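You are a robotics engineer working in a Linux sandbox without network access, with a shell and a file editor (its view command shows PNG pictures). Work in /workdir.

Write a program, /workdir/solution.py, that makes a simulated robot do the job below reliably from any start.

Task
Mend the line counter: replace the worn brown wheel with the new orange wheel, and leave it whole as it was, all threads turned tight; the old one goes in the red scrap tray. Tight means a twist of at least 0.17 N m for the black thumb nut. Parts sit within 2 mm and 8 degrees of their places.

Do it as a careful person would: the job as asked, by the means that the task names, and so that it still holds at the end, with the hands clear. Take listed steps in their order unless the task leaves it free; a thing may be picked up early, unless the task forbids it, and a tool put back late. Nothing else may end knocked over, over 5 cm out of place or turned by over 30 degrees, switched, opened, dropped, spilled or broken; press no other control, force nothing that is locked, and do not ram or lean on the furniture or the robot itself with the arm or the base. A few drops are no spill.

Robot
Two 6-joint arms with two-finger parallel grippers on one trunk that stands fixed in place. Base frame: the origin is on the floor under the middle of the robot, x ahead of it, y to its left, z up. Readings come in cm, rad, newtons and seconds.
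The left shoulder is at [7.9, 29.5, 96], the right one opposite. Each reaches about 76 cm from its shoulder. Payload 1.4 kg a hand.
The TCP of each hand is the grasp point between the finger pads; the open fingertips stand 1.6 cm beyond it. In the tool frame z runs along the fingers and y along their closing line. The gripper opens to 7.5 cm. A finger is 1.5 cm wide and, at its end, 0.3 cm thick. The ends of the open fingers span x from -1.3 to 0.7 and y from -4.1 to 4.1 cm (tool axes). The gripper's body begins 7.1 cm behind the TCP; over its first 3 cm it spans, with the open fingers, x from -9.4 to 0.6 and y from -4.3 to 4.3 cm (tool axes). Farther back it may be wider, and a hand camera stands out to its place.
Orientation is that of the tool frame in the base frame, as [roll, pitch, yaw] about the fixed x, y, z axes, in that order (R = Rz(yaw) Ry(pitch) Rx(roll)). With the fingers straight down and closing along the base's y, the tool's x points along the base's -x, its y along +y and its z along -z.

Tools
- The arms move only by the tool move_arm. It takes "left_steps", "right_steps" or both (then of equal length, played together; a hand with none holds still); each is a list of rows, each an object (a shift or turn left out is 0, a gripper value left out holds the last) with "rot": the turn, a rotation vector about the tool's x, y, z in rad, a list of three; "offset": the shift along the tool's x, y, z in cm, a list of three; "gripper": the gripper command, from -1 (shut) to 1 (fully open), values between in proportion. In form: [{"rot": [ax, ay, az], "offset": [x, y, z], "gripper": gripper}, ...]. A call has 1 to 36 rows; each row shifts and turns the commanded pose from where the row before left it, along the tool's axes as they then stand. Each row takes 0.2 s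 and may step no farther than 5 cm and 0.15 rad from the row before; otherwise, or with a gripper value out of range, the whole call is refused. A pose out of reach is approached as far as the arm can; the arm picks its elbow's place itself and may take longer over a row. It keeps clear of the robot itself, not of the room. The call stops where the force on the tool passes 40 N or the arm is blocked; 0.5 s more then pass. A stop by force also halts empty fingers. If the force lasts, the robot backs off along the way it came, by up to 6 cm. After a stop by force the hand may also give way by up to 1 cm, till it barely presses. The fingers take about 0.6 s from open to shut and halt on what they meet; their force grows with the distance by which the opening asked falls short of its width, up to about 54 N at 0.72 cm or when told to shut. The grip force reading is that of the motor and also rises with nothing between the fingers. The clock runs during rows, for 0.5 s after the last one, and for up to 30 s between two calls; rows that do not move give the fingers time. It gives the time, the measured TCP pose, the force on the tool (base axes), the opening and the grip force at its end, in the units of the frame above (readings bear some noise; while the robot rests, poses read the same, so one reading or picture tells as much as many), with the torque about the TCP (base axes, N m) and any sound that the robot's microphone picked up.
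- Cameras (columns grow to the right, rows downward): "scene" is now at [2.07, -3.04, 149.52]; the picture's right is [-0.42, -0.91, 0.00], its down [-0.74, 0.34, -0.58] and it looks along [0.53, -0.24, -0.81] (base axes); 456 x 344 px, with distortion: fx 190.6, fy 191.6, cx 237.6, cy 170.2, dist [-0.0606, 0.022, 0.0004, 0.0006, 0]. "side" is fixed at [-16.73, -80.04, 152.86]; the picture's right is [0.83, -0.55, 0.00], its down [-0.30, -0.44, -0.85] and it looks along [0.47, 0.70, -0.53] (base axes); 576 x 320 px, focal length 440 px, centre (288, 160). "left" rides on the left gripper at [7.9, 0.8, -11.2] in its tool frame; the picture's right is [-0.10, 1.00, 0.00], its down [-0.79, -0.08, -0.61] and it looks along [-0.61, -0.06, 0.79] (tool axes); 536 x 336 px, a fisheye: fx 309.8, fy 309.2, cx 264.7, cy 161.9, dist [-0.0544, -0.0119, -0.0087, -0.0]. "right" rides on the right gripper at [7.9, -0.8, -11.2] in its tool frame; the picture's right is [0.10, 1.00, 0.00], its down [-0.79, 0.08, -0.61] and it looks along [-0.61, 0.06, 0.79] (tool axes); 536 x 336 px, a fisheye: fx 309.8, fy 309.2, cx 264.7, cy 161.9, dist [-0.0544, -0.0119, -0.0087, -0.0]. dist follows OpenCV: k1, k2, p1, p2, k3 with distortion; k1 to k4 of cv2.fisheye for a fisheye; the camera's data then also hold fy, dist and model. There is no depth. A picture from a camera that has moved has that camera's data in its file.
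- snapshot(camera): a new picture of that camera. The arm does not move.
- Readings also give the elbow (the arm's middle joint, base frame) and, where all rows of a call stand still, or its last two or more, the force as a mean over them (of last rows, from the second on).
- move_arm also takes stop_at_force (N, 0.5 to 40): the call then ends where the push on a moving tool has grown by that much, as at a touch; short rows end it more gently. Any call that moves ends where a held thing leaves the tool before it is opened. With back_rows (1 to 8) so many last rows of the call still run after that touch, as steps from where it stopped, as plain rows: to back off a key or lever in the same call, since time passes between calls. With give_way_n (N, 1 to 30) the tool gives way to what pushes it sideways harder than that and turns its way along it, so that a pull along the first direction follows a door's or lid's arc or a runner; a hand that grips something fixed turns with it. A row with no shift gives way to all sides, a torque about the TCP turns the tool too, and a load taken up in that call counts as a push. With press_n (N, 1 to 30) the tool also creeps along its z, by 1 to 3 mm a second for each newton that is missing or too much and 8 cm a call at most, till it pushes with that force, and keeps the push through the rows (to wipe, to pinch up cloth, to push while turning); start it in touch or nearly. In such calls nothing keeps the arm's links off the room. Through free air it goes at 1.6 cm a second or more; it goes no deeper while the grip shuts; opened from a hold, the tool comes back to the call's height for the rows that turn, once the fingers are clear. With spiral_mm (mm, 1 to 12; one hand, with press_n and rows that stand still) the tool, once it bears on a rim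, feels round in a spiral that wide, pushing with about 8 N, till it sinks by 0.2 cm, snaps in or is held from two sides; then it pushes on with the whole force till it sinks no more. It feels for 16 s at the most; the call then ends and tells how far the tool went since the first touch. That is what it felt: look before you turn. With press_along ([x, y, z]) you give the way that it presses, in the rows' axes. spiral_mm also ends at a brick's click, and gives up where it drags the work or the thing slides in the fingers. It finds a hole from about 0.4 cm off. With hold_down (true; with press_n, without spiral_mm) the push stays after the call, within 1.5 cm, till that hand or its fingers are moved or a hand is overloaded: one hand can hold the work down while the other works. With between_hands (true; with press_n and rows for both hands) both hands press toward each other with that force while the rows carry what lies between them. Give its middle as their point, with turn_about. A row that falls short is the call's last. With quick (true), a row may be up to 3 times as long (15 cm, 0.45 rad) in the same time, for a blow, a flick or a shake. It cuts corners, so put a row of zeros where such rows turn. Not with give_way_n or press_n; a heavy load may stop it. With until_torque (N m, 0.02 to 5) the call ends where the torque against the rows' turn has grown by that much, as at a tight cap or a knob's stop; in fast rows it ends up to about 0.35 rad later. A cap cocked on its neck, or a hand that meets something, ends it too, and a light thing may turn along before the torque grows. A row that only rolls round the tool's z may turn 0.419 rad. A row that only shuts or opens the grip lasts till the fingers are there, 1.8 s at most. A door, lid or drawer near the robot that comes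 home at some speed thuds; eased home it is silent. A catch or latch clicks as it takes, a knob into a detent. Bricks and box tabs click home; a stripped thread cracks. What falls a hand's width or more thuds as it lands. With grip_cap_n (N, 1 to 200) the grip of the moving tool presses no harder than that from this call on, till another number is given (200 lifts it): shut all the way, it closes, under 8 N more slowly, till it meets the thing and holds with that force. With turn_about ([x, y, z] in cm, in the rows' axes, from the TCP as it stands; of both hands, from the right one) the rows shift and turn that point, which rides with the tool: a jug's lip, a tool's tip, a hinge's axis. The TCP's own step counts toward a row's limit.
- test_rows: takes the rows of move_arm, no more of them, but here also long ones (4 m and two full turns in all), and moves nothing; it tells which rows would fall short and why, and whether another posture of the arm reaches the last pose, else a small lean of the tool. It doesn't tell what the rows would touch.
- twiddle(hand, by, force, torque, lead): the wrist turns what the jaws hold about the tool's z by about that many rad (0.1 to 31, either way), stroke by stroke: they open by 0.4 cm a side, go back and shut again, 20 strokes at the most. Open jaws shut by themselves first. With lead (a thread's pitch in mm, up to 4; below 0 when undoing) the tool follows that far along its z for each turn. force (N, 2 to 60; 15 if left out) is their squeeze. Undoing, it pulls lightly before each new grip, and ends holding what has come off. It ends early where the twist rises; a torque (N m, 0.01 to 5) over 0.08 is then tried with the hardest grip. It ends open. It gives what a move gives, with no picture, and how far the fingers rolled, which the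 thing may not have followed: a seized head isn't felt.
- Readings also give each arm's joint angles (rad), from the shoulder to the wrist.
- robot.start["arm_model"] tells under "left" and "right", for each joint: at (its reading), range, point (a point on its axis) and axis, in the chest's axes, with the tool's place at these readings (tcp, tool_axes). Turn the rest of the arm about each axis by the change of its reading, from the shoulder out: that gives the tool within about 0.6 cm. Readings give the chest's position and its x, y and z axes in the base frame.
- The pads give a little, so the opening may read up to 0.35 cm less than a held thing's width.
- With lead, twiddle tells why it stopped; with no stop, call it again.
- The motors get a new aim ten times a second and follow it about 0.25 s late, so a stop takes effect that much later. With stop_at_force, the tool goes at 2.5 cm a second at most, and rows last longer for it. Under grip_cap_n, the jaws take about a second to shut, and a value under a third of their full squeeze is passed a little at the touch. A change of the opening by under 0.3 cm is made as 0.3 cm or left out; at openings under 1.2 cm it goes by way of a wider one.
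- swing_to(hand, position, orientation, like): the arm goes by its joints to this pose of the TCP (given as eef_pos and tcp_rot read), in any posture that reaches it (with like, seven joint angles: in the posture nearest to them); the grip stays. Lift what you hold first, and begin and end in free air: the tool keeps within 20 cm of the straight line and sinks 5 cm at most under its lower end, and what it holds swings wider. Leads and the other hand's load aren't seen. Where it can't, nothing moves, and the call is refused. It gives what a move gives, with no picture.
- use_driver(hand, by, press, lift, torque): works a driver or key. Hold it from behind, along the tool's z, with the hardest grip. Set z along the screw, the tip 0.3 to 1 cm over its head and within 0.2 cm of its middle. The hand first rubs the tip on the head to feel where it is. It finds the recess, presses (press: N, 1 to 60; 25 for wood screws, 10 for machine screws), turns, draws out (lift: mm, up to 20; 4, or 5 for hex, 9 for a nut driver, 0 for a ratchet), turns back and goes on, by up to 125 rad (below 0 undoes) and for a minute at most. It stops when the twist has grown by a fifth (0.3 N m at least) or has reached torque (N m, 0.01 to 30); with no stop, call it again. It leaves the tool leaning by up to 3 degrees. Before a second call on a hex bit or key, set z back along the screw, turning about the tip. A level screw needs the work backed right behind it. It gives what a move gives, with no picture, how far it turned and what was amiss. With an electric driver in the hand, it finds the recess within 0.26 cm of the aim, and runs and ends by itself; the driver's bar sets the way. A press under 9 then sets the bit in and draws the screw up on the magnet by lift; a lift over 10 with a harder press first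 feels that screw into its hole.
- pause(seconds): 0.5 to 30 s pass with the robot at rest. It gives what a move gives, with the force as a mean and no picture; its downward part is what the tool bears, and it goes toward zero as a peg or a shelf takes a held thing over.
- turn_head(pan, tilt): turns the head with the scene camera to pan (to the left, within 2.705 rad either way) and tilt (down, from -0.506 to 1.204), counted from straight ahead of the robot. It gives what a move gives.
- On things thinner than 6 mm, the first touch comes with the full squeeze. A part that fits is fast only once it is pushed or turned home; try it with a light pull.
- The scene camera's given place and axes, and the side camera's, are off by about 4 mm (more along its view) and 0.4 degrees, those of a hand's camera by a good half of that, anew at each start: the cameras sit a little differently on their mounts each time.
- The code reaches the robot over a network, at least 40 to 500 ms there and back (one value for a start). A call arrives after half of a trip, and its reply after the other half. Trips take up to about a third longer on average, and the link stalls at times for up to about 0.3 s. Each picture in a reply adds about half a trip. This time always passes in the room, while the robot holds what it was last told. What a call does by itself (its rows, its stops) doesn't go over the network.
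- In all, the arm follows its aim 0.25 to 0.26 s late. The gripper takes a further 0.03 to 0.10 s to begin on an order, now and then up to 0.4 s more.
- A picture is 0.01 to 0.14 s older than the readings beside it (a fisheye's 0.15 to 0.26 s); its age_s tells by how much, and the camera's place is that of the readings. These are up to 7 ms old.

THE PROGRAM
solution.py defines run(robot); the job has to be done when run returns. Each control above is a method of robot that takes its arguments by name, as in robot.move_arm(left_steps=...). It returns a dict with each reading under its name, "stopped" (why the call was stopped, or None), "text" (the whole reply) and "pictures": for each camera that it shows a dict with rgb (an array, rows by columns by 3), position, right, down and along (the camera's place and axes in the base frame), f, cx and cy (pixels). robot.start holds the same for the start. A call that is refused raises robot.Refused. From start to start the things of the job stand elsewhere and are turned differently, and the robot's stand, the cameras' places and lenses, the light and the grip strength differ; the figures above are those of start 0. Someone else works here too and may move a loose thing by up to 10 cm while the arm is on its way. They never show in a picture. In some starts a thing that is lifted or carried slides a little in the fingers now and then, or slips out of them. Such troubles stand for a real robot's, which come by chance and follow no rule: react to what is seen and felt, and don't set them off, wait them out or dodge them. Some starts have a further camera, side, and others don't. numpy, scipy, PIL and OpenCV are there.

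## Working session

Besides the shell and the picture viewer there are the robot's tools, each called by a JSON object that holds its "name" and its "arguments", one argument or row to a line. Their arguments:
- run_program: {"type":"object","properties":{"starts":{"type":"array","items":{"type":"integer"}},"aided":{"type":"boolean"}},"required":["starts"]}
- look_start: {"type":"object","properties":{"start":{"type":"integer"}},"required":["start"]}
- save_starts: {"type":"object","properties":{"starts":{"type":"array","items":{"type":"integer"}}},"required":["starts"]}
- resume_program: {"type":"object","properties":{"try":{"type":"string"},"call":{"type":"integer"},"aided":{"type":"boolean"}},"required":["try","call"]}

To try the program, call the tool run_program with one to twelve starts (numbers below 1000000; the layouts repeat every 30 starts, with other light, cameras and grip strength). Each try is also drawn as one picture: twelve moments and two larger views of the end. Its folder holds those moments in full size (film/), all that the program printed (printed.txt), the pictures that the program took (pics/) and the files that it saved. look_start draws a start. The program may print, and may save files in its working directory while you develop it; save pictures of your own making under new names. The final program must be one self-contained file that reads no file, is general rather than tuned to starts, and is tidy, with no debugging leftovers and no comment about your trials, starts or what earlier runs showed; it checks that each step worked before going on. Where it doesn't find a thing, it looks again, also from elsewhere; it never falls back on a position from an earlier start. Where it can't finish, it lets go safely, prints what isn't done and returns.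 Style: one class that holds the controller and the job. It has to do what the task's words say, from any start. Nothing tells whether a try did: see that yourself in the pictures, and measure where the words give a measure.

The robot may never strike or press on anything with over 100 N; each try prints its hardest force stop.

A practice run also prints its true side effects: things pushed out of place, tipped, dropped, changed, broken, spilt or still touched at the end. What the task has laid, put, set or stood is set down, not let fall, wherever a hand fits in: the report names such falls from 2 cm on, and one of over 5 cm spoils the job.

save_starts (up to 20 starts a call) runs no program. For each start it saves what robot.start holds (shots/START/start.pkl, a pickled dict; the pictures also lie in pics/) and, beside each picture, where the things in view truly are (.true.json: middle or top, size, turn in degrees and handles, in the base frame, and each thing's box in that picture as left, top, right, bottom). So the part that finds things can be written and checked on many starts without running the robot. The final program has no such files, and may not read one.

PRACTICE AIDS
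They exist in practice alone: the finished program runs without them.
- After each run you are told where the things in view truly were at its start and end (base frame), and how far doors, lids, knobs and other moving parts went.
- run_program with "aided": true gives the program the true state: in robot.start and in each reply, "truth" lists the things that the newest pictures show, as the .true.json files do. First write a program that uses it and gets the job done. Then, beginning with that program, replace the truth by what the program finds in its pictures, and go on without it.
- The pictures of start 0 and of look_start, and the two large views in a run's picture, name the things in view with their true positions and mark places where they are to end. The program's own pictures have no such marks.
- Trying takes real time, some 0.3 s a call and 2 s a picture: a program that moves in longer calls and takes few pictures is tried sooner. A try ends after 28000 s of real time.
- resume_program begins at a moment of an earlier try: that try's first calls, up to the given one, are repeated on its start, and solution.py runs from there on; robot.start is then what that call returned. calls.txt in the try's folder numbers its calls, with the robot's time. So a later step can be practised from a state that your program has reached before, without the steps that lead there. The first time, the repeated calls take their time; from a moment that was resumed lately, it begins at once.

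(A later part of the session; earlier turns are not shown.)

```bash
cd /workdir && sed -n 1,420p dev/job.py
```

```text
# ---------------------------------------------------------------- the robot and its job

MOUNTS = {'left': frame((7.94, 0.8, -11.1), (-0.497, -0.547, 1.602)),
          'right': frame((7.93, -0.8, -11.1), (-0.534, -0.483, 1.415))}
FINGERTIP = np.array([0.2, 0, 1.65])
FRICTION = np.array([4, 14, 15, 10, 8, 6]) * 1e-3  # how far a joint's aim must lead before it moves
DITHER = np.array([5, 15, -17, 13, 9, 8]) * 1e-3
# Doubt about the counter's place, the joints' zeros, and what comes and goes with the posture.
DOUBT = np.r_[1.5, 1.5, 1.5, 0.01, 0.01, 0.08, 0.01, 0.02, 0.02, 0.03, 0.03, 0.07, [0.005] * 6]
ELBOW = 0.8  # with a straighter elbow the joints' friction makes the hand hard to place
BODY_FRONT, BODY_TOP = 17, 89  # a hand's camera must not get behind and under this edge of the robot
TABLE_GUESS = (45, 0, 74)
CELL = 0.4
GRID = np.stack(np.meshgrid(np.arange(-26, 30, CELL), np.arange(-44, 44, CELL), indexing='ij'), -1)
TILTS = np.radians((20, 25, 15, 30, 10, 35, 40))  # the fingers lean away from the robot, which lets them reach farther
LOWEST = 4.5  # travel stays above whatever may lie loose on the table
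PITCH, THREAD_START, MOST_TURNS = 0.1, 0.3, 11  # the thread takes a nut that far under the top of its stud
NUT_GRIP, TIGHT = 34, 0.33  # N, and N m as read: the wrist's friction is part of it
PECKS = [(0, 0)] * 4 + [(0.15, 0), (-0.15, 0), (0, 0.15), (0, -0.15), (0.3, 0), (-0.3, 0)]
STEPS = [('left nut', 'table'), ('right nut', 'table'), ('bridge', 'table'), ('gear', 'table'), ('spacer', 'table'),
         ('old wheel', 'tray'), ('new wheel', 'seat'), ('spacer', 'seat'), ('gear', 'seat'), ('bridge', 'seat'),
         ('left nut', 'seat'), ('right nut', 'seat')]


def pinch(height, tilt):
    """The tool's pose that puts the fingertips at this height over the origin, leaning by tilt."""
    return frame((0, 0, height), (0, np.pi - tilt, 0)) @ frame(-FINGERTIP)


def raised(pose, height):
    return frame((0, 0, height)) @ pose


class Mender:
    """Controller and job. A try at a step that fails raises InterruptedError, giving up raises RuntimeError."""

    def __init__(self, robot):
        self.robot, self.now = robot, robot.start
        self.arms = [self.describe_arm(side) for side in MOUNTS]
        self.arm = None
        self.counter = frame(TABLE_GUESS)
        self.shapes = {'stand': stand(), **{name: shape(name) for name in PARTS}}
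        self.edges = {name: edge_points(solids) for name, solids in self.shapes.items()}
        self.seated = {name for name in PARTS if name not in ('new wheel', 'tray')}
        self.where = {'stand': np.eye(4), **{name: frame(PARTS[name].seat) for name in self.seated}}
        self.load = None
        self.free, self.backdrop = None, np.zeros((0, 3))
        self.spots = {}

    def describe_arm(self, side):
        model, chest = self.now['arm_model'][side], frame(self.now['chest position'], np.transpose(self.now['chest axes']))
        real = np.diff(model['range'])[:, 0] > 0
        axes = np.array(model['axis'])[real] @ chest[:3, :3].T
        tool = chest @ frame(model['tcp'], np.transpose(model['tool_axes']))
        arm = SimpleNamespace(side=side, home=np.array(model['at'])[real], limits=np.array(model['range'])[real].T,
                              points=apply(chest, np.array(model['point'])[real]), axes=axes / norm(axes, axis=1)[:, None],
                              home_pose=frame(tool[:3, 3], turn_of(tool)), real=real, mount=MOUNTS[side], calibrated=False,
                              error=np.zeros(18), doubt=np.diag(DOUBT ** 2), bias=np.zeros(3))
        arm.last_seen, arm.band = arm.home, FRICTION
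        self.resync(arm)
        return arm

    # ------------------------------------------------------------ moving

    def reading(self, arm):
        return frame(self.now[arm.side + '_eef_pos'], Rotation.from_euler('xyz', self.now[arm.side + '_tcp_rot']).as_matrix())

    def felt(self, what):
        return self.now[f'{self.arm.side}_{what}']

    def resync(self, arm):
        """After a stop the robot takes the measured pose as its command."""
        arm.command = arm.aim = self.reading(arm)
        arm.joints, arm.lead = np.array(self.now[arm.side + '_joint angles'])[arm.real], np.zeros(6)

    def play(self, postures, rest=0, gap=None, **options):
        """Commands the arm through these joint angles and then holds still for some rows."""
        arm, rows = self.arm, []
        limits = (14, 0.44) if options.get('quick') else (4.9, 0.148)
        for joints in postures:
            goal = frame(arm.bias) @ forward(arm, np.clip(joints, arm.limits[0] + 0.03, arm.limits[1] - 0.03))[0]
            for pose in line(arm.command, goal, *limits):
                step = inv(arm.command) @ pose
                rows.append({'offset': step[:3, 3].round(2).tolist(), 'rot': turn_of(step).round(4).tolist()})
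                arm.command = arm.command @ frame(rows[-1]['offset'], rows[-1]['rot'])
        rows += [{} for _ in range(rest)]
        if gap is not None:
            rows[0]['gripper'] = 2 * gap / 7.5 - 1
        for first in range(0, len(rows), 36):
            self.now = self.robot.move_arm(**{arm.side + '_steps': rows[first:first + 36]}, **options)
            stopped = self.now['stopped'] or ''
            short = any('out of reach' in key for key in self.now)
            if short and not stopped:
                with suppress(self.robot.Refused):
                    self.now = self.robot.swing_to(hand=arm.side, position=self.felt('eef_pos'), orientation=self.felt('tcp_rot'),
                                                   like=self.felt('joint angles'))
            if short or stopped:
                self.resync(arm)
                break
        if self.load and not self.grips(self.load.width):
            name, self.load = self.load.name, None
            raise InterruptedError(f'the {name} left the fingers')
        if 'passed its limit' in stopped or 'blocked' in stopped:
            raise InterruptedError('the hand ran into something')

    def follow(self, poses, rest=0, **options):
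        """Leads the arm through read poses, each joint ahead by what its friction takes."""
        arm, postures = self.arm, []
        for pose in poses:
            joints = solve(arm, pose, arm.joints)[0]
            arm.lead = np.clip(arm.lead + FRICTION * (joints - arm.joints) / 0.0003, -arm.band, arm.band)
            arm.joints, arm.aim = joints, pose
            postures.append(joints + arm.lead)
        self.play(postures, rest, **options)

    def glide(self, *poses, step=2.5, rest=2, **options):
        """Takes the tool along straight lines through true poses."""
        path = [self.arm.aim]
        for pose in poses:
            path += line(path[-1], self.to_read(self.arm, pose), step, 0.1)
        self.follow(path[1:], rest, **options)

    def settle(self, pose):
        """Comes to rest within about a millimetre: a fading shake frees the joints, and what is left over is offset."""
        arm = self.arm
        goal, arm.band = self.to_read(arm, pose), FRICTION
        if norm((goal - arm.aim)[:3, 3]) > 0.8:
            self.glide(pose, step=1.5, rest=0)
        elif norm(self.miss(goal)) < 0.08:
            return
        arm.joints, arm.aim, arm.lead = solve(arm, goal, arm.joints)[0], goal, np.zeros(6)
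        for _ in range(4):
            shake = np.linspace(1.8, 0.6, 8) * (1, -1, 1, -1, 1, -1, 1, -1)
            self.play([arm.joints + DITHER * size for size in (*shake, 0)], rest=1)
            miss = self.miss(goal)
            arm.bias += 0.7 * np.clip(miss, -0.6, 0.6)
            if norm(miss * (1, 1, 0.5)) < 0.12:
                break

    def descend(self, pose, heights=(0.6, 0.3, 0)):
        """Comes down in stages to these heights over a pose; each stage tells how much lead the joints really need."""
        arm = self.arm
        for height in heights:
            self.glide(raised(pose, height), step=0.2)
            lag = arm.joints - solve(arm, self.reading(arm), arm.joints)[0]
            arm.band = np.clip(np.abs(arm.lead) + lag * np.sign(arm.lead), 0.3 * FRICTION, 2.2 * FRICTION)

    def miss(self, goal):
        return apply(goal, FINGERTIP) - apply(self.reading(self.arm), FINGERTIP)

    def relax(self):
        """Takes the command back to where the arm is, so that it neither pushes nor pulls."""
        arm = self.arm
        arm.aim, arm.lead, arm.band = self.reading(arm), np.zeros(6), FRICTION
        arm.joints = solve(arm, arm.aim, arm.joints)[0]
        self.play([arm.joints])

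    def grips(self, width):
        return self.felt('gripper_force') > 4 and abs(self.felt('finger_gap') - width) < 0.4

    def travel(self, goal, gap=None):
        """Rises as far as it takes to clear everything, crosses over and comes down."""
        start, self.arm.band = self.true(), FRICTION
        ends = [(pose, self.lowest(pose)) for pose in (start, goal)]
        for height in np.arange(max(LOWEST, min(low for _, low in ends)), 25):
            up, over = (raised(pose, max(0, height - low)) for pose, low in ends)
            if all(self.clearance(pose, max(gap or 0, self.felt('finger_gap'))) > 1.4 for pose in line(up, over, 1.5, 0.15)):
                break
        if up[2, 3] > start[2, 3] + 0.2:
            self.glide(up, step=1.0 if self.load else 2, rest=0)
        self.glide(over, goal, step=2.5 if self.load else 3.2, rest=3, gap=gap)

    def lowest(self, pose):
        return (pose @ inv(self.load.grasp))[2, 3] if self.load else apply(pose, FINGERTIP)[2]

    def clearance(self, pose, gap, without=None):
        """The least distance of the hand at this pose, and of its load, from all that stands about."""
        carried = self.load and self.load.name
        points = np.vstack([self.backdrop] + [apply(at, self.edges[name]) for name, at in self.where.items()
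                                              if name not in (without, carried)])
        bodies = [(body, pose) for body in hand(round(gap, 1))]
        if carried:
            bodies += [(body, pose @ inv(self.load.grasp)) for body in self.shapes[carried]]
        least = 3.0
        for body, at in bodies:
            near = points[norm(points - apply(at, body.middle), axis=1) < body.radius + least]
            if len(near):
                least = min(least, (apply(inv(at), near) @ body.planes[:, :3].T + body.planes[:, 3]).max(1).min())
        return least

    def margin(self, arm, *poses):
        """How much room the joints have left at these true poses; an elbow that is nearly straight has little."""
        least = np.inf
        for read in (self.counter @ pose for pose in poses):
            if (apply(read, CAMERA)[:, ::2] < (BODY_FRONT, BODY_TOP)).all(1).any():
                return -1.0
            joints, room = solve(arm, read, arm.home)
            least = min(least, room, 0.3 * joints[2] / ELBOW)
        return least

    def use(self, arm):
        """Makes this the working arm, with the other one out of the way."""
        if arm is not self.arm:
            self.retire()
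            self.arm = arm
        if not arm.calibrated:
            self.calibrate()

    def retire(self):
        if self.arm:
            self.travel(self.rest_pose(self.arm))
            self.arm = None

    def rest_pose(self, arm):
        return inv(self.counter) @ frame((27, 30 if arm.side == 'left' else -30, 0)) @ pinch(96, 0.15)

    # ------------------------------------------------------------ where the hand truly is

    def sensitivity(self, arm, read):
        """How the errors of an arm shift and turn the tool at this read pose, and how many of them still hold there."""
        joints = solve(arm, read, arm.joints)[0]
        twists = np.kron(np.eye(2), self.counter[:3, :3].T) @ about(read[:3, 3]) @ forward(arm, joints)[1]
        lasting = np.r_[np.ones(12), np.full(6, np.exp(-norm(joints - arm.last_seen) / 0.6))]
        return np.c_[about(apply(inv(self.counter), read[:3, 3])), twists, twists], lasting, joints

    def to_true(self, arm, read):
        effect, lasting, _ = self.sensitivity(arm, read)
        error, pose = effect @ (arm.error * lasting), inv(self.counter) @ read
        return frame(pose[:3, 3] + error[:3], (frame(turn=error[3:]) @ pose)[:3, :3])

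    def to_read(self, arm, pose):
        read = self.counter @ pose
        for _ in range(3):
            read = read @ inv(self.to_true(arm, read)) @ pose
        return read

    def true(self):
        return self.to_true(self.arm, self.reading(self.arm))

    def picture(self, camera):
        pic = SimpleNamespace(**self.robot.snapshot(camera=camera)['pictures'][camera])
        pic.soft = cv2.GaussianBlur(pic.rgb.astype(np.float32), (0, 0), 0.6)
        pic.tone = tone(pic.soft)
        pic.place = frame(pic.position, Rotation.from_matrix(np.transpose([pic.right, pic.down, pic.along])).as_matrix())
        return pic

    def look(self):
        """A picture of the working hand's camera. What it shows of the counter corrects the arm's errors."""
        arm, pic = self.arm, self.picture(self.arm.side)
        pic.read, pic.tool = pic.place @ inv(MOUNTS[arm.side]), inv(arm.mount)
        self.orient(pic)
        solids = self.shapes['stand'] + [body for name in self.seated for body in shape(name, self.where[name][:3, 3])]
        others = self.scene(pic, without={'stand', *self.seated})
        for wide in (False, True) if arm.error.any() else (True,):
            pose = search(pic, solids, pic.pose, others, 60, np.linspace(-0.15, 0.15, 7), (0.94, 1, 1.06)) if wide else pic.pose
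            pic.counter = found = fit(pic, solids, pose, others, pose, (1, 1, 1, 0.05, 0.05, 0.05))
            if found.good > 0.7 and found.count > 80 and self.correct(pic, found) or found.share < 0.15:
                break
        self.orient(pic)
        return pic

    def orient(self, pic):
        tool = self.to_true(self.arm, pic.read)
        pic.pose = pic.tool @ inv(tool)
        if self.load:
            self.where[self.load.name] = tool @ inv(self.load.grasp)

    def correct(self, pic, found):
        """Kalman update of the arm's errors, unless the fit lies too far from what they can explain."""
        arm, tool = self.arm, inv(found.pose) @ pic.tool
        effect, lasting, joints = self.sensitivity(arm, pic.read)
        expected, lever = self.to_true(arm, pic.read), about(tool[:3, 3])
        surprise = np.r_[(tool - expected)[:3, 3], turn_of(tool @ inv(expected))]
        noise = 3 * lever @ inv(found.information + 1e-3 * np.eye(6)) @ lever.T + np.diag(np.repeat((0.02, 0.002), 3) ** 2)
        doubt = arm.doubt * np.outer(lasting, lasting) + np.diag(DOUBT ** 2 * (1 - lasting ** 2))
        weight = inv(effect @ doubt @ effect.T + noise)
        if surprise @ weight @ surprise > 60 and not (found.good > 0.85 and found.count > 200):
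            return False
        gain = doubt @ effect.T @ weight
        arm.error, arm.doubt, arm.last_seen = arm.error * lasting + gain @ surprise, doubt - gain @ effect @ doubt, joints
        return True

    def calibrate(self):
        """Finds how the camera sits on the hand, by the open fingers, and then the counter in its picture."""
        arm = self.arm
        for back, yaw in (7, 0), (9, 0.3), (9, -0.3), (5, 0):
            self.travel(level((0, 0, 0), yaw) @ frame((-back, 0, 0)) @ pinch(14, 0.4), gap=7.5)
            pic, solids, nominal = self.picture(arm.side), fingers(self.felt('finger_gap')), inv(MOUNTS[arm.side])
            found = fit(pic, solids, search(pic, solids, nominal, [], 16), [], nominal, (0.4, 0.4, 0.4, 0.005, 0.005, 0.005))
            if found.good > 0.5:
                arm.mount = inv(found.pose)
                self.look()
                arm.calibrated = arm.error.any()
                if arm.calibrated:
                    return
        raise RuntimeError(f'the {arm.side} camera does not make out the counter')

    # ------------------------------------------------------------ where things lie

    def scene(self, pic, without=()):
        """The known solids with their poses in this hand camera's frame."""
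        return [(body, pic.tool) for body in fingers(self.felt('finger_gap'))] + [
            (body, pic.pose @ at) for name, at in self.where.items() if name not in without for body in self.shapes[name]]

    def top_view(self, pic, height, known=()):
        """The colour seen at each cell of a level grid; -1 where it is out of view or a known solid accounts for it."""
        points = apply(pic.pose, np.dstack([GRID, np.full(GRID.shape[:2], height)]))
        pixels = project(pic, points)
        seen, tones = in_view(pic, points, pixels), sample(pic.tone, pixels) - WOOD_TONE
        wood = seen & (np.abs(tones) < (0.6, 0.4, 0.25)).all(-1)
        if wood.sum() > 300:
            tones -= np.median(tones[wood], axis=0)
        colours = norm((tones[:, :, None] - TONES[:COLOURS.index('steel')]) * (1, 1, 1.4), axis=-1).argmin(-1)
        if known:
            which = cast(known, points[seen] / norm(points[seen], axis=1)[:, None])[1]
            hit = np.array([body.colour for body, _ in known] + [-1])[which]
            seen[seen] = (hit != colours[seen]) & (hit < COLOURS.index('steel'))
        return np.where(seen, colours, -1)

    @staticmethod
    def blobs(view, colours, smallest, largest):
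        """Middle and direction of the long side of each patch of these colours, the largest first."""
        mask = np.isin(view, [COLOURS.index(colour) for colour in colours]).astype(np.uint8)
        count, labels = cv2.connectedComponents(cv2.morphologyEx(mask, cv2.MORPH_OPEN, np.ones((2, 2))), connectivity=4)
        patches = sorted((GRID[labels == index] for index in range(1, count)), key=len, reverse=True)
        for cells in patches:
            if smallest < len(cells) * CELL ** 2 < largest:
                middle, size, angle = cv2.minAreaRect(cells.astype(np.float32))
                yield np.array(middle), np.radians(angle) + (np.pi / 2 if size[1] > size[0] else 0)

    def survey(self):
        """Finds the counter, the tray, the new wheel and the free part of the table with the head camera."""
        for arm in self.arms:
            self.arm = arm
            self.glide(self.rest_pose(arm), rest=0)
        self.arm = None
        for pan in 0, 0.5, -0.5:
            self.now = self.robot.turn_head(pan=pan, tilt=1.0)
            pic = self.picture('scene')
            if self.map_table(pic):
                return
        raise RuntimeError('the counter is not in sight')

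    def map_table(self, pic):
        pic.pose = inv(pic.place) @ self.counter
        view = self.top_view(pic, PLATE_TOP)
        green, wood = view == COLOURS.index('green'), view == COLOURS.index('wood')
        plates = np.where(cv2.morphologyEx(green.astype(np.uint8), cv2.MORPH_CLOSE, np.ones((15, 15))) & ~wood, COLOURS.index('green'), -1)
        for middle, direction in self.blobs(plates, ['green'], 80, 260):
            if wood[norm(GRID - middle, axis=-1) < 13].mean() > 0.3:
                break
        else:
            return False
        self.counter = self.counter @ level((*middle, 0), wrap(2 * direction - np.pi) / 2) @ frame((-0.75, 0, 0))
        pic.pose = inv(pic.place) @ self.counter
        view = self.top_view(pic, 0)
        self.free = view == COLOURS.index('wood')
        white = cv2.morphologyEx((view == COLOURS.index('white')).astype(np.uint8), cv2.MORPH_CLOSE, np.ones((9, 9)))
        depth = cv2.distanceTransform((~self.free).astype(np.uint8), cv2.DIST_L2, 3) * CELL
        leaflet = (white > 0) & (GRID[..., 0] > 7)
        self.backdrop = np.c_[GRID[leaflet], np.minimum(1.4 * depth[leaflet], 27)][::3]
        for name, area in ('tray', (40, 250)), ('new wheel', (3, 45)):
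            for middle, direction in self.blobs(self.top_view(pic, PARTS[name].height / 2), [PARTS[name].colour], *area):
                if norm(middle) < 36 and self.free[norm(GRID - middle, axis=-1) < PARTS[name].radius + 4].mean() > 0.15:
                    self.where[name] = level((*middle, 0), direction)
                    break
        return True

    def ground(self, point, name):
        """Height of the surface on which a thing would lie at this point."""
        if abs(point[0] - 0.75) < 4.8 and abs(point[1]) < 7.5:
            return PLATE_TOP
        if name != 'tray' and 'tray' in self.where and (np.abs(apply(inv(self.where['tray']), (*point[:2], 0))[:2]) < (6, 5)).all():
            return TRAY_FLOOR
        return 0.0

    def sight(self, pic, name, guess, spread, reach=0):
        """Fits a thing near a guessed pose; the result has its pose in the counter's frame."""
        solids, others, prior = self.shapes[name], self.scene(pic, without={name}), pic.pose @ guess
        rolls = (-0.12, -0.06, 0, 0.06, 0.12) if name in ('bridge', 'tray') else (0,)
        found = fit(pic, solids, search(pic, solids, prior, others, reach, rolls) if reach else prior, others, prior, spread)
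        found.pose = inv(pic.pose) @ found.pose
        return found

    def spot(self, pic, name):
        """Looks for a loose thing in this picture: where it last was, and wherever its colour shows."""
        def guesses():
            if name in self.where:
                last = self.where[name]
                yield level((*last[:2, 3], self.ground(last[:, 3], name)), yaw_of(last))
            known, size = self.scene(pic, without={name}), np.pi * spec.radius ** 2
            colours = {'bridge': ['green', 'black'], 'old wheel': ['white']}.get(name, [spec.colour])
            for floor in 0, PLATE_TOP:
                for middle, direction in self.blobs(self.top_view(pic, floor + spec.height / 2, known), colours, 0.2 * size, 8 * size):
                    ground = self.ground(middle, name)
                    if abs(ground - floor) < 0.5 and norm(self.backdrop[:, :2] - middle, axis=1).min(initial=9) > 0.8:
                        for turn in (np.pi / 2, -np.pi / 2) if name == 'bridge' else (0,):
                            yield level((*middle, ground), direction + turn)

        spec, best = PARTS[name], None
        if self.on_seat(pic, name):
            return True
        for index, guess in enumerate(guesses()):
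            found = self.sight(pic, name, guess, (2, 2, 0.12, 0.01, 0.01, 0.3), reach=24)
            shown = min(1, max(found.share / 0.6, found.count / 100))
            found.rating = found.good * shown - max(0, abs(found.pose[2, 3] - guess[2, 3]) - 0.25)
            if found.count > 20 and (best is None or found.rating > best.rating):
                best = found
            if best and best.rating > 0.8 and (index == 0 or name != 'bridge') or index > 14:
                break
        if best is None or best.rating < 0.55:
            return False
        self.where[name] = level(best.pose[:3, 3], yaw_of(best.pose))
        return True

    def view(self, point, height, turn=0.0):
        """Looks at a point on the table from above with whichever hand gets there; None if none does."""
        arms = [self.arm] if self.load else sorted(self.arms, key=lambda arm: arm is not self.arm)
```

```bash
cd /workdir && sed -n 420,820p dev/job.py
```

```text
        arms = [self.arm] if self.load else sorted(self.arms, key=lambda arm: arm is not self.arm)
        for arm, tilt, yaw in product(arms, TILTS, turn + np.array([0, 0.4, -0.4])):
            pose = level((*point[:2], 0), yaw) @ frame((4 - 0.75 * height, 0, 0)) @ pinch(height, tilt)
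            if self.margin(arm, pose) > 0.15 and self.clearance(pose, 7.5) > 2:
                self.use(arm)
                self.travel(pose, gap=None if self.load else 7.5)
                return self.look()

    def seek(self, name):
        """Searches the table for a thing, from its last place outward and then from other sides."""
        last = self.where[name][:2, 3] if name in self.where else np.zeros(2)
        points = sorted(product((-16, -6, 7), (-26, -13, 0, 13, 24)), key=lambda point: norm(point - last))
        for turn in 0, 0.8, -0.8:
            for point in [last] + points[:5 if turn else None]:
                pic = self.view(point, 13, turn)
                if pic and self.spot(pic, name):
                    return
        raise RuntimeError(f'the {name} is not to be found')

    def on_seat(self, pic, name):
        """Whether a part that was last near its axle or stud sits on it."""
        spec, last = PARTS[name], self.where.get(name)
        if name == 'tray' or last is None or norm((last[:3, 3] - spec.seat)[:2]) > 3:
            return False
        for height in (spec.seat[2], spec.pin - THREAD_START)[:1 + ('nut' in name)]:
            guess = frame((*spec.seat[:2], height))
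            found = self.sight(pic, name, guess, (0.03, 0.03, 0.2, 0.01, 0.01, 0.01))
            if found.good > 0.6 and found.count > 15 and norm((found.pose - guess)[:3, 3]) < 0.18:
                self.where[name] = guess
                self.seated.add(name)
                return True
        return False

    def parking(self, name):
        """Level poses on the free table for a part, the best first."""
        def footprint(name, pose):
            local = apply(inv(pose), np.dstack([GRID, 0 * GRID[..., 0]]))[..., :2]
            half = {'stand': (5.6, 7.5), 'tray': (6, 5), 'bridge': (0, 5.5)}.get(name, (0, 0))
            return norm(np.maximum(np.abs(local) - half, 0), axis=-1) < (0.1 if name in ('stand', 'tray') else PARTS[name].radius)

        free = self.free.copy()
        for other, pose in (*self.where.items(), *self.spots.items()):
            if other != name:
                free &= ~footprint(other, pose)
        room = cv2.distanceTransform(free.astype(np.uint8), cv2.DIST_L2, 5) * CELL
        if name == 'bridge':
            room = cv2.erode(room, np.ones((1, round(11 / CELL))))
        room -= PARTS[name].radius
        score = np.minimum(room, 3) - 0.1 * norm((GRID - (-8, 0)) * (1, 0.8), axis=-1) - 0.15 * np.maximum(GRID[..., 0] + 3, 0)
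        order = np.argsort(-score[room > 1])
        return (frame((*point, 0)) for point in GRID[room > 1][order[::4]])

    # ------------------------------------------------------------ taking and putting

    def reserve(self, name):
        for spot in self.parking(name):
            if max(self.margin(arm, spot @ pinch(0, TILTS[0]), spot @ pinch(9, TILTS[0])) for arm in self.arms) > 0.25:
                self.spots[name] = spot
                return
        raise RuntimeError(f'there is no room on the table for the {name}')

    def target(self, name, goal):
        if goal == 'table' and name not in self.spots:
            self.reserve(name)
        if goal == 'tray':
            return frame((*self.where['tray'][:2, 3], TRAY_FLOOR))
        return self.spots[name] if goal == 'table' else frame(PARTS[name].seat)

    def best_yaw(self, arm, name, point, grasp, yaws, gap):
        """The cost and the yaw of the best of these ways for the hand to stand at a part."""
        options = []
        for yaw in yaws:
            pose = level(point, yaw) @ grasp
            margin = self.margin(arm, pose, raised(pose, max(2, 10 - point[2])))
            cost = abs(yaw) + 15 * max(0, 0.35 - margin) + 50 * (margin < 0.12)
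            if cost < 50:
                room = self.clearance(pose @ frame((0, 0, -1.2)), gap, without=name)
                cost += 3 * max(0, 1.2 - room) + 20 * (room < 0.2)
            options.append((cost, yaw))
        return min(options)

    def span(self, arm, name, grasp):
        """The widest turn that the hand can make about a nut's stud."""
        def within(yaw):
            poses = (self.counter @ level(seat + (0, 0, up), yaw) @ grasp @ correction for up in (0, 3))
            return all(room > 0.14 and joints[2] > 0.9 * ELBOW for joints, room in (solve(arm, pose, start) for pose in poses))

        seat = PARTS[name].seat
        read = self.to_read(arm, frame(seat) @ grasp)
        correction, start = inv(self.counter @ frame(seat) @ grasp) @ read, solve(arm, read, arm.home)[0]
        return [way * max(takewhile(lambda yaw: within(way * yaw), np.linspace(0, 1.75, 11)), default=0) for way in (-1, 1)]

    def plan(self, name, goal):
        """Chooses the hand, its lean and its yaw at both ends for moving a part."""
        spec, start, end, plans = PARTS[name], self.where[name], self.target(name, goal), []
        yaws = np.radians((0, 20, -20, 40, -40, 60, -60, 80, -80))
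        for tilt, arm, turn in product(TILTS, self.arms, np.arange(4) * np.pi / 2 if name == 'bridge' else (0,)):
            extra = 3 * abs(tilt - TILTS[0]) + 0.5 * (arm is not self.arm)
            if any(plan.cost < extra + 0.2 for plan in plans):
                continue
            width = 2 * spec.radius if name != 'bridge' else 2.8 if turn % np.pi else 4.0
            plan = SimpleNamespace(arm=arm, grasp=pinch(spec.hold, tilt), width=width - 0.05, gap=width + 1.5, turn=turn,
                                   trim=np.zeros(3), goal=goal)
            first, last = ([wrap(yaw_of(pose) + turn)] if name == 'bridge' else yaws for pose in (start, end))
            cost, plan.yaw = self.best_yaw(arm, name, start[:3, 3], plan.grasp, first, plan.gap)
            if cost > 50:
                continue
            more, plan.end_yaw = self.best_yaw(arm, name, end[:3, 3], plan.grasp, last, plan.gap)
            if 'nut' in name and (name in self.seated or goal == 'seat') and more < 50:
                plan.span = self.span(arm, name, plan.grasp)
                more += 1.5 * (3.5 - np.ptp(plan.span)) + 50 * (np.ptp(plan.span) < 1)
            plan.cost = cost + more + extra
            plans.append(plan)
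        return min((plan for plan in plans if plan.cost < 50), key=lambda plan: plan.cost, default=None)

    def approach(self, name, goal):
        """Brings the open hand over a part, following it if it has moved, and gives the plan for moving it."""
        for _ in range(4):
            if name not in self.where:
                self.seek(name)
            plan, expected = self.plan(name, goal) or self.plan(name, 'table'), self.where[name]
            if not plan:
                raise RuntimeError(f'the {name} is out of reach')
            self.use(plan.arm)
            point = expected[:3, 3]
            self.travel(level((*point[:2], max(point[2] + 3.5, LOWEST)), plan.yaw) @ plan.grasp, plan.gap)
            pic = self.look()
            if name in self.seated:
                return plan
            if not self.spot(pic, name):
                self.seek(name)
            elif norm((self.where[name] - expected)[:3, 3]) < 1.5:
                if name == 'bridge':
                    plan.yaw = wrap(yaw_of(self.where[name]) + plan.turn)
                return plan
        raise InterruptedError(f'the {name} does not stay where it was seen')

    def pick(self, name, plan):
        """Takes a part, and measures how it then sits in the fingers."""
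        point = self.where[name][:3, 3]
        pose = level(point, plan.yaw) @ plan.grasp
        self.settle(raised(pose, 1.1))
        self.descend(pose)
        self.play([], rest=3, gap=0, grip_cap_n=200)
        if not self.grips(plan.width):
            raise InterruptedError(f'the fingers missed the {name}')
        tool = self.true()
        if name not in self.seated:
            point = point - tool[:3, 1] * ((point - tool[:3, 3]) @ tool[:3, 1])
        self.seated.discard(name)
        self.take(name, plan, inv(level(point, yaw_of(tool) - plan.turn)) @ tool)
        pic = self.look()
        guess = level((*self.where[name][:2, 3], point[2]), yaw_of(self.where[name]))
        self.measure_load(pic, guess, (0.3, 0.3, 0.08, 0.008, 0.008, 0.03))

    def take(self, name, plan, grasp):
        self.load = SimpleNamespace(name=name, width=self.felt('finger_gap'), grasp=grasp, gap=plan.gap)

    def measure_load(self, pic, guess, spread, reach=0):
        found = self.sight(pic, self.load.name, guess, spread, reach)
        if found.good > 0.55 and found.count > 20:
            self.load.grasp = inv(found.pose) @ inv(pic.pose) @ pic.tool
            self.where[self.load.name] = found.pose
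        return found

    def load_height(self):
        return self.lowest(self.true())

    def release(self, height):
        """Lets go of the part, which rests at this height, and lifts the hand off it."""
        name, gap, pose = self.load.name, self.load.gap, self.true() @ inv(self.load.grasp)
        self.where[name] = level((*pose[:2, 3], height), yaw_of(pose))
        self.relax()
        self.load = None
        self.play([], rest=3, gap=gap)
        self.glide(raised(self.true(), 4), step=1.5, rest=3)

    def set_down(self, goal, yaw):
        """Lays the part in hand on the table or in the tray, after a look at the place."""
        name = self.load.name
        for _ in range(5):
            point = self.target(name, goal)[:3, 3]
            self.travel(level(point + (0, 0, LOWEST + 1.5 * (goal == 'tray')), yaw) @ self.load.grasp)
            pic = self.look()
            if goal == 'tray':
                if not self.spot(pic, 'tray'):
                    self.seek('tray')
                elif norm(self.where['tray'][:2, 3] - point[:2]) < 2:
                    point = self.target(name, goal)[:3, 3]
                    break
            else:
                view = self.top_view(pic, 0.5, self.scene(pic))
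                taken = (view > 0) & (view != COLOURS.index('brown'))
                near = norm(np.maximum(np.abs(GRID - point[:2]) - (0, 5.5 * (name == 'bridge')), 0), axis=-1) < PARTS[name].radius + 0.8
                if taken[near].mean() < 0.12:
                    break
                self.free &= ~(taken & (norm(GRID - point[:2], axis=-1) < 10))
                del self.spots[name]
        else:
            raise InterruptedError(f'found no clear place for the {name}')
        pose = level(point, yaw) @ self.load.grasp
        self.glide(raised(pose, 1.2), step=1.5, rest=0)
        self.glide(raised(pose, -0.5), step=0.3)
        if self.load_height() > point[2] + 0.6:
            raise InterruptedError(f'the {name} came down on something')
        self.release(point[2])

    def thread_on(self, yaw):
        """Lowers the part in hand over its axle or studs. Where it lands beside them it lifts, looks and tries again."""
        spec, drifts = PARTS[self.load.name], []
        depth = THREAD_START - 0.15 if 'nut' in self.load.name else 0.55

        def over(offset, height):
            return level((*(spec.seat[:2] + offset), spec.pin + height), yaw) @ self.load.grasp

        self.travel(over(0, 1.8))
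        for peck in PECKS:
            offset = peck - np.mean(drifts or [(0, 0)], axis=0)
            self.settle(over(offset, 0.9))
            self.check_load(self.look())
            self.settle(over(offset, 0.9))
            self.descend(over(offset, 0), (0.5, 0.2))
            self.glide(over(offset, -0.6), step=0.17)
            drifts.append((self.true() @ inv(self.load.grasp))[:2, 3] - spec.seat[:2] - offset)
            if spec.pin - depth < self.load_height() < spec.pin - 0.13:
                self.glide(over(-drifts[-1], -1.3), step=0.17)
            if self.load_height() < spec.pin - depth:
                return
            pic = self.look()
            landed = self.where[self.load.name]
            self.measure_load(pic, raised(landed, spec.pin - 0.05 - landed[2, 3]), (0.3, 0.3, 0.1, 0.02, 0.02, 0.03), reach=8)
        raise InterruptedError(f'the {self.load.name} does not go on')

    def check_load(self, pic):
        """Measures the part anew if it has slid in the fingers."""
        name = self.load.name
        expected = self.where[name]
        found = self.sight(pic, name, expected, (0.3, 0.05, 0.3, 0.01, 0.05, 0.01), reach=16)
        shift = norm(np.subtract(*project(pic, apply(pic.pose, [found.pose[:3, 3], expected[:3, 3]]))))
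        if found.good > 0.6 and found.count > 20 and shift > 2.5:
            self.load.grasp = inv(found.pose) @ inv(pic.pose) @ pic.tool

    def seat(self, yaw):
        """Puts the part in hand on its axle or studs and takes it all the way down."""
        name, seat = self.load.name, PARTS[self.load.name].seat
        self.thread_on(yaw)
        for _ in range(6):
            height = self.load_height()
            self.glide(level((*seat[:2], max(height - 2, seat[2] - 0.4 if height > seat[2] + 0.8 else seat[2] - 1)), yaw)
                       @ self.load.grasp, step=0.35)
            if self.load_height() < seat[2] + 0.2:
                break
        else:
            raise InterruptedError(f'the {name} sticks above its place')
        self.release(seat[2])

    # ------------------------------------------------------------ the nuts

    def stroke(self, point, grasp, first, last, rise=0.0, **options):
        """Turns the hand about a stud; it rises, or presses down, more and more as it goes."""
        parts = np.linspace(0, 1, int(abs(last - first) / 0.33) + 2)[1:]
        poses = (level(point + (0, 0, rise * part ** 2), first + (last - first) * part) @ grasp for part in parts)
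        self.follow([self.to_read(self.arm, pose) for pose in poses], quick=True, **options)

    def reach_nut(self, name, plan, yaw):
        """Looks at a nut from both ends of the stroke and brings the open fingers down round it at this end."""
        point = self.where[name][:3, 3]
        for end in sum(plan.span) - yaw, yaw:
            self.glide(level(point + (0, 0, 3), end) @ plan.grasp, rest=3, gap=plan.gap)
            self.look()
        self.settle(level(point + (0, 0, 1.1), yaw) @ plan.grasp)
        self.descend(level(point, yaw) @ plan.grasp)

    def grip_nut(self, name, plan, yaw, force):
        self.play([], rest=2 if force > 100 else 6, gap=0, grip_cap_n=force)
        if not self.grips(plan.width):
            raise InterruptedError(f'the fingers missed the {name}')
        self.take(name, plan, inv(level(self.where[name][:3, 3], yaw)) @ self.true())

    def swing_back(self, name, plan, first, last):
        """Lets go of a nut that has been turned from last to first, and returns for the next stroke."""
        spec, point = PARTS[name], self.where[name][:3, 3]
        point[2] = np.clip(point[2] + PITCH * (first - last) / (2 * np.pi), spec.seat[2], spec.pin - THREAD_START)
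        self.relax()
        self.load = None
        self.play([], rest=1, gap=plan.gap)
        self.stroke(point + plan.trim, plan.grasp, first, last)
        plan.trim = np.clip(plan.trim + 0.7 * (point - (self.true() @ inv(plan.grasp))[:3, 3]), -0.4, 0.4)

    def unscrew(self, name, plan):
        """Turns a nut off stroke by stroke, pulling lightly, and ends holding it."""
        low, high = plan.span
        self.reach_nut(name, plan, low)
        for _ in range(int(MOST_TURNS * 2 * np.pi / (high - low))):
            self.grip_nut(name, plan, low, 200)
            before = self.load_height()
            self.stroke(self.where[name][:3, 3], self.load.grasp, low, high, rise=0.8)
            if self.load_height() > before + 0.5:
                self.seated.remove(name)
                return
            self.swing_back(name, plan, high, low)
        raise RuntimeError(f'the {name} does not come off')

    def start_thread(self, name, plan):
        """Turns the nut in hand onto its stud till it withstands a light pull."""
        spec, (low, high) = PARTS[name], plan.span
        for _ in range(4):
            if name not in self.seated:
                self.thread_on(high)
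                self.where[name] = frame((*spec.seat[:2], spec.pin - THREAD_START))
            point = self.where[name][:3, 3]
            self.stroke(point - (0, 0, 0.3), self.load.grasp, high, low)
            before = self.load_height()
            self.glide(level(point + (0, 0, 0.8), low) @ self.load.grasp, step=0.3)
            if self.load_height() < before + 0.4:
                self.seated.add(name)
                return
            self.seated.discard(name)
        raise InterruptedError(f'the {name} does not take the thread')

    def screw_on(self, name, plan):
        """Turns a nut down till it is tight. The fingers slip on it long before the thread could strip."""
        (low, high), force, twist = plan.span, NUT_GRIP, 0
        if name in self.seated:
            self.reach_nut(name, plan, high)
            self.grip_nut(name, plan, high, force)
        self.start_thread(name, plan)
        for _ in range(int(MOST_TURNS * 2 * np.pi / (high - low))):
            self.swing_back(name, plan, low, high)
            self.grip_nut(name, plan, high, force)
            snug, twist = twist > TIGHT / 2, 0
            yaws = np.arange(high, low, -0.2)[:8] if snug else (high, low)
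            for first, last in zip(yaws, yaws[1:]):
                self.stroke(self.where[name][:3, 3], self.load.grasp, first, last)
                twist = max(twist, self.felt('moment')[2])
                if snug and twist > TIGHT:
                    self.release(PARTS[name].seat[2])
                    return self.glide(level(PARTS[name].seat + (0, 0, 4)) @ plan.grasp, rest=3)
            if snug:
                self.stroke(self.where[name][:3, 3], self.load.grasp, last, low)
                force += 8 * (twist > TIGHT / 2)
        raise RuntimeError(f'the {name} does not get tight')

    # ------------------------------------------------------------ the job

    def move(self, name, goal):
        """One try at taking a part to the table, the tray or its seat. Where no hand reaches both places, it goes by the table."""
        plan, threaded = self.approach(name, goal), 'nut' in name
        if name not in self.seated or plan.goal != 'seat' and not threaded:
            self.pick(name, plan)
        elif plan.goal != 'seat':
            self.unscrew(name, plan)
        if plan.goal != 'seat':
            self.set_down(plan.goal, plan.end_yaw - plan.turn)
        elif threaded:
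            self.screw_on(name, plan)
        elif self.load:
            self.seat(plan.end_yaw - plan.turn)
        self.seated.discard(name)
        if not self.spot(self.look(), name) or self.place_of(name) != goal:
            raise InterruptedError(f'the {name} is not seen at its place')

    def place_of(self, name):
        point = self.where[name][:3, 3]
        if name in self.seated:
            return 'seat' if point[2] < PARTS[name].seat[2] + 0.15 else 'stud'
        return {0.0: 'table', TRAY_FLOOR: 'tray', PLATE_TOP: 'plate'}[self.ground(point, name)]

    def recover(self):
        """After a failed try: the hand is empty and clear."""
        if self.load and self.load.name in self.seated:
            self.release(self.where[self.load.name][2, 3])
        elif self.load:
            self.set_down('table', 0.0)
        else:
            self.play([], rest=2, gap=min(self.felt('finger_gap') + 1.5, 7.5))
            self.glide(raised(self.true(), 3), step=1.5)

    def step(self, name, goal):
        for attempt in range(7):
            try:
                if attempt:
                    self.recover()
                return self.move(name, goal)
            except InterruptedError as trouble:
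                print(f'Trying again: {trouble}.')
        raise RuntimeError(f'the {name} could not be brought to the {goal}')

    def mend(self):
        self.survey()
        for name in 'bridge', 'gear', 'spacer', 'left nut', 'right nut':
            self.reserve(name)
        for name, goal in STEPS:
            if goal == 'tray' and 'tray' not in self.where:
                self.seek('tray')
            self.step(name, goal)
        self.retire()


def run(robot):
    Mender(robot).mend()
```

```bash
cd /workdir && cat dev/harness.py; cat /tmp/ld.py; cat dev/show.py; cat /tmp/ins.sh; ls runs | tail -20
```

```text
# ======================= development harness (never part of the final program)
import pickle, base64, time as _time, builtins, traceback
np.set_printoptions(precision=2, suppress=True, linewidth=200)
class Proxy:
    def __init__(s, robot):
        s.r = robot; s.start = robot.start; s.Refused = robot.Refused; s.log = []; s.truth = robot.start.get('truth', []); s.t = robot.start.get('time')
    def __getattr__(s, name):
        def f(**k):
            r = getattr(s.r, name)(**k)
            s.log.append((name, k, {a: b for a, b in r.items() if a != 'text'}))
            s.truth = r.get('truth', s.truth); s.t = r.get('time', s.t)
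            if r.get('stopped'): LOG('  STOPPED', r['stopped'][:110])
            for a, b in r.items():
                if 'out of reach' in a or 'sound' in a or 'heard' in a or 'microphone' in a: LOG('  KEY', a, b)
            return r
        return f
LOGF = open('dbg.txt', 'w'); PROXY = None; STATES = {}
def LOG(*a): builtins.print(f'{len(PROXY.log)} {PROXY.t:.0f}', ' '.join(' '.join(map(str, a)).replace('array', '').split()).replace('[ ', '[').replace(' ]', ']'), file=LOGF, flush=True)
def print(*a): builtins.print(f'[{len(PROXY.log)}]', *a); LOG('PRINT', *a)
TRUE = {'left nut': 'nut', 'right nut': 'nut', 'bridge': 'bridge', 'gear': 'gear', 'spacer': 'spacer', 'old wheel': 'brown', 'new wheel': 'orange', 'tray': 'red scrap'}
class Dev(Mender):
    W = None
    def truth(s, name, near=None):
        """true underside middle in the true counter frame, yaw, tilt"""
        ts = [t for t in PROXY.truth if TRUE[name] in t['name'] and 'centre' in t]
        if s.W is None or not ts: return None
        out = [(apply(inv(s.W), t['centre']) - (0, 0, PARTS[name].height / 2), t['yaw'], t['tilt']) for t in ts]
        near = s.where[name][:3, 3] if near is None and name in s.where else near
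        return min(out, key=lambda o: norm(o[0] - near) if near is not None else 0)
    def state(s):
        return pickle.dumps({k: v for k, v in vars(s).items() if k not in ('robot', 'shapes', 'edges')})
    def mark(s, tag):
        STATES[len(PROXY.log)] = s.state(); LOG('MARK', tag)
    def survey(s):
        b = [t for t in PROXY.truth if 'bridge' in t['name']]
        if b: s.W = level((*b[0]['centre'][:2], 74), np.radians(b[0]['yaw'] + 90))
        Mender.survey(s)
        LOG('counter', s.counter[:3, 3], np.degrees(yaw_of(s.counter)).round(1), {k: s.where[k][:2, 3] for k in ('tray', 'new wheel') if k in s.where})
    def step(s, name, goal):
        s.todo = STEPS.index((name, goal)) if (name, goal) in STEPS else s.todo
        s.mark(f'===== {s.todo} {name} -> {goal}'); return Mender.step(s, name, goal)
    def plan(s, name, goal):
        t = _time.time(); p = Mender.plan(s, name, goal)
        LOG('plan', p and (p.arm.side, 'tilt %.0f' % np.degrees(np.arccos(-p.grasp[2, 2])), np.degrees([p.yaw, p.end_yaw, *getattr(p, 'span', [])]).round(), 'cost %.1f' % p.cost), 'to', s.target(name, goal)[:3, 3], '%.1fs' % (_time.time() - t)); return p
    def look(s):
        a = s.true(); pic = Mender.look(s); b = s.true(); f = pic.counter
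        STATES[len(PROXY.log)] = s.state()
        LOG('  look good %.2f share %.2f n %d' % (f.good, f.share, f.count), 'tip', apply(b, FINGERTIP), 'moved', (apply(b, FINGERTIP) - apply(a, FINGERTIP)) * 10); return pic
    def sight(s, pic, name, guess, spread, reach=0):
        f = Mender.sight(s, pic, name, guess, spread, reach)
        if f.count > 15 or not reach: LOG('   sight', name, 'good %.2f share %.2f n %d' % (f.good, f.share, f.count), f.pose[:3, 3], 'moved', (f.pose - guess)[:3, 3] * 10, 'rot', np.degrees(turn_of(f.pose)).round(1), 'true', s.truth(name, f.pose[:3, 3]))
        return f
    def settle(s, pose):
        n = len(PROXY.log); Mender.settle(s, pose)
        LOG('  settle', len(PROXY.log) - n, 'miss', s.miss(s.to_read(s.arm, pose)) * 10, 'bias', s.arm.bias * 10)
    def glide(s, *poses, **k):
        try: Mender.glide(s, *poses, **k)
        finally:
            if k.get('step', 2) < 0.5:
                LOG('  glide miss', s.miss(s.to_read(s.arm, poses[-1])) * 10, 'F', s.felt('contact_force'), *(('load', (s.true() @ inv(s.load.grasp))[:3, 3], 'true', s.truth(s.load.name)) if s.load else ()))
    def stroke(s, point, grasp, first, last, **k):
        Mender.stroke(s, point, grasp, first, last, **k)
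        LOG('  stroke', (s.true() @ inv(grasp))[:3, 3] - point, 'M', s.felt('moment'), 'grip', s.felt('finger_gap'), s.felt('gripper_force'), 'true', s.truth('left nut', point))
    def calibrate(s):
        Mender.calibrate(s); LOG('mount', twist_of(s.arm.mount @ inv(MOUNTS[s.arm.side])) * (10, 10, 10, 57, 57, 57))
BLOB = None
def run(robot):
    global PROXY
    PROXY = Proxy(robot)
    try:
        if BLOB is None:
            m = Dev(PROXY); m.mend(); m.mark('END')
            if GAUGE: gauge(m)
        else:
            m = Dev.__new__(Dev); vars(m).update(pickle.loads(base64.b64decode(BLOB))); m.robot = PROXY
            m.shapes = {'stand': stand(), **{name: shape(name) for name in PARTS}}; m.edges = {n: edge_points(v) for n, v in m.shapes.items()}
            resume(m)
    except Exception:
        LOG(traceback.format_exc()); builtins.print(traceback.format_exc()[-150:])
    finally:
        pickle.dump((robot.start, PROXY.log, STATES), open('log.pkl', 'wb'))
def resume(m):
    for name, goal in STEPS[m.todo:]: m.step(name, goal)
    m.retire()

GAUGE = True
def gauge(m):
    for name in 'left nut', 'right nut':
        plan = m.approach(name, 'seat'); a = max(plan.span[0], -0.5); point = m.where[name][:3, 3]
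        m.glide(level(point + (0, 0, 3), a) @ plan.grasp); m.settle(level(point + (0, 0, 1.1), a) @ plan.grasp); m.descend(level(point, a) @ plan.grasp)
        m.grip_nut(name, plan, a, 200); y0 = m.truth(name)[1]; out = []
        for yaws in a + np.linspace(0, 0.95, 4), a + np.arange(0.95, -0.1, -0.06):
            for p, q in zip(yaws, yaws[1:]):
                Mender.stroke(m, point, m.load.grasp, p, q); out.append('%d:%.2f' % ((m.truth(name)[1] - y0 + 180) % 360 - 180, m.felt('moment')[2]))
        LOG('GAUGE', name, *out[3:]); m.release(point[2])
import sys,pickle,json,glob,time; sys.path.insert(0,'/workdir/dev')
exec(open('/workdir/dev/lib.py').read()+open('/workdir/dev/job.py').read())
np.set_printoptions(precision=2,suppress=True,linewidth=200)
def load(run): return pickle.load(open(f'/workdir/runs/{run}/log.pkl','rb'))
def restore(run,call,L=None):
    start,log,states=L or load(run)
    m=Mender.__new__(Mender); vars(m).update(pickle.loads(states[call]))
    m.shapes={'stand':stand(),**{n:shape(n) for n in PARTS}}; m.edges={n:edge_points(v) for n,v in m.shapes.items()}
    m.robot=SimpleNamespace(snapshot=lambda camera:log[call-1][2]); return m
"""show.py RUNDIR call,call,... [cols] [scale] [crop] : sheet of logged pictures by call number"""
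import sys,pickle; sys.path.insert(0,'/workdir/dev')
from sheet import *
log=pickle.load(open(f'/workdir/runs/{sys.argv[1]}/log.pkl','rb'))[1]
ids=[int(i) for i in sys.argv[2].split(',')]
ims=[list(log[i-1][2]['pictures'].values())[0]['rgb'][:,:,::-1].copy() for i in ids]
a=sys.argv[3:]
sheet(ims,'/tmp/s.png',int(a[0]) if a else 3,float(a[1]) if len(a)>1 else 1,[int(v) for v in a[2].split(',')] if len(a)>2 else None,labels=ids)
#!/bin/bash
# landings per insertion
for r in "$@"; do echo "== $r"; awk '/MARK/{if($0~/seat/){on=1;printf "\n%s %s:",$6,$7}else on=0} on&&/glide miss/&&/load/{n++; l=$0; sub(/.*load /,"",l); sub(/true \(\(/,"",l); sub(/\), .*/,"",l); if(n%3==0)printf " | %s",l} on&&/settle/{n=0} /PRINT/{printf " !!%s",$0}' runs/$r/dbg.txt | cut -c1-420; echo; done
015_start6
015_start9
016_start9
017_start16
017_start2
017_start6
017_start9
018_start16
019_start0
019_start1
019_start10
019_start13
019_start15
019_start17
019_start20
019_start22
019_start27
019_start28
019_start5
019_start7
```

```bash
cd /workdir && for s in 0 10 15 17 20 27; do echo "== $s"; grep -h "GAUGE\|PRINT\|MARK END" runs/019_start$s/dbg.txt | cut -c1-260; done
```

```text
== 0
19 43 PRINT Trying again: the fingers missed the left nut.
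668 1302 MARK END
699 1347 GAUGE left nut 52:0.06 49:0.08 46:0.11 43:0.16 39:0.13 36:0.09 32:0.13 29:0.13 26:0.14 23:0.18 19:0.19 17:0.21 13:0.27 10:0.32 7:0.33 4:0.40 1:0.31
733 1401 GAUGE right nut 52:0.06 48:0.08 45:0.12 41:0.11 38:0.12 35:0.15 31:0.17 28:0.15 25:0.15 22:0.27 18:0.25 15:0.32 12:0.41 9:0.44 6:0.45 3:0.55 0:0.50
== 10
570 1070 MARK END
599 1106 GAUGE left nut 52:0.08 49:0.06 45:0.03 41:0.09 38:0.08 34:0.10 32:0.10 28:0.10 25:0.11 21:0.19 18:0.23 15:0.25 12:0.32 8:0.32 5:0.39 2:0.45 -1:0.49
631 1147 GAUGE right nut 51:0.06 48:0.04 45:0.11 42:0.08 38:0.15 35:0.21 32:0.19 29:0.24 25:0.31 22:0.35 19:0.37 16:0.42 13:0.48 10:0.49 7:0.53 5:0.56 1:0.65
== 15
561 1183 MARK END
590 1226 GAUGE left nut 51:0.08 48:0.11 44:0.04 41:0.07 37:0.08 34:0.03 30:0.02 26:0.11 23:0.10 20:0.10 17:0.15 13:0.17 10:0.20 7:0.23 3:0.25 0:0.34 -3:0.40
622 1271 GAUGE right nut 52:0.10 49:0.07 45:0.06 42:0.07 38:0.06 34:0.09 31:0.08 28:0.12 24:0.14 21:0.14 18:0.22 15:0.23 11:0.24 8:0.32 5:0.30 2:0.41 -1:0.39
== 17
628 1325 MARK END
659 1376 GAUGE left nut 52:0.07 48:0.07 45:0.14 42:0.09 38:0.08 35:0.05 31:0.05 28:0.14 25:0.16 22:0.19 19:0.15 15:0.28 12:0.25 9:0.29 6:0.39 3:0.43 0:0.45
693 1435 GAUGE right nut 52:0.07 48:0.09 45:0.08 41:0.11 38:0.11 35:0.13 31:0.14 28:0.20 25:0.20 22:0.25 19:0.30 15:0.29 13:0.33 9:0.37 6:0.46 3:0.53 0:0.61
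== 20
105 188 PRINT Trying again: the fingers missed the right nut.
649 1100 MARK END
678 1132 GAUGE left nut 51:0.06 47:0.07 44:0.10 40:0.07 37:0.07 33:0.12 30:0.07 26:0.06 23:0.05 19:0.13 16:0.15 13:0.21 9:0.16 6:0.16 3:0.26 0:0.29 -3:0.31
715 1180 GAUGE right nut 52:0.04 49:0.02 46:0.07 42:0.11 39:0.07 35:0.14 32:0.09 28:0.11 25:0.08 21:0.14 18:0.16 15:0.17 12:0.20 9:0.25 6:0.25 3:0.29 0:0.35
== 27
215 367 PRINT Trying again: the gear left the fingers.
607 1083 MARK END
636 1118 GAUGE left nut 51:0.08 48:0.07 44:-0.02 41:0.07 37:0.09 34:0.10 30:0.11 27:0.08 23:0.11 20:0.11 17:0.16 14:0.15 11:0.21 7:0.27 4:0.28 1:0.35 -2:0.43
669 1159 GAUGE right nut 51:0.09 48:0.09 45:0.10 41:0.06 38:0.09 34:0.08 31:0.07 28:0.11 24:0.17 21:0.18 18:0.13 15:0.13 12:0.29 8:0.28 5:0.36 3:0.37 -1:0.41
```

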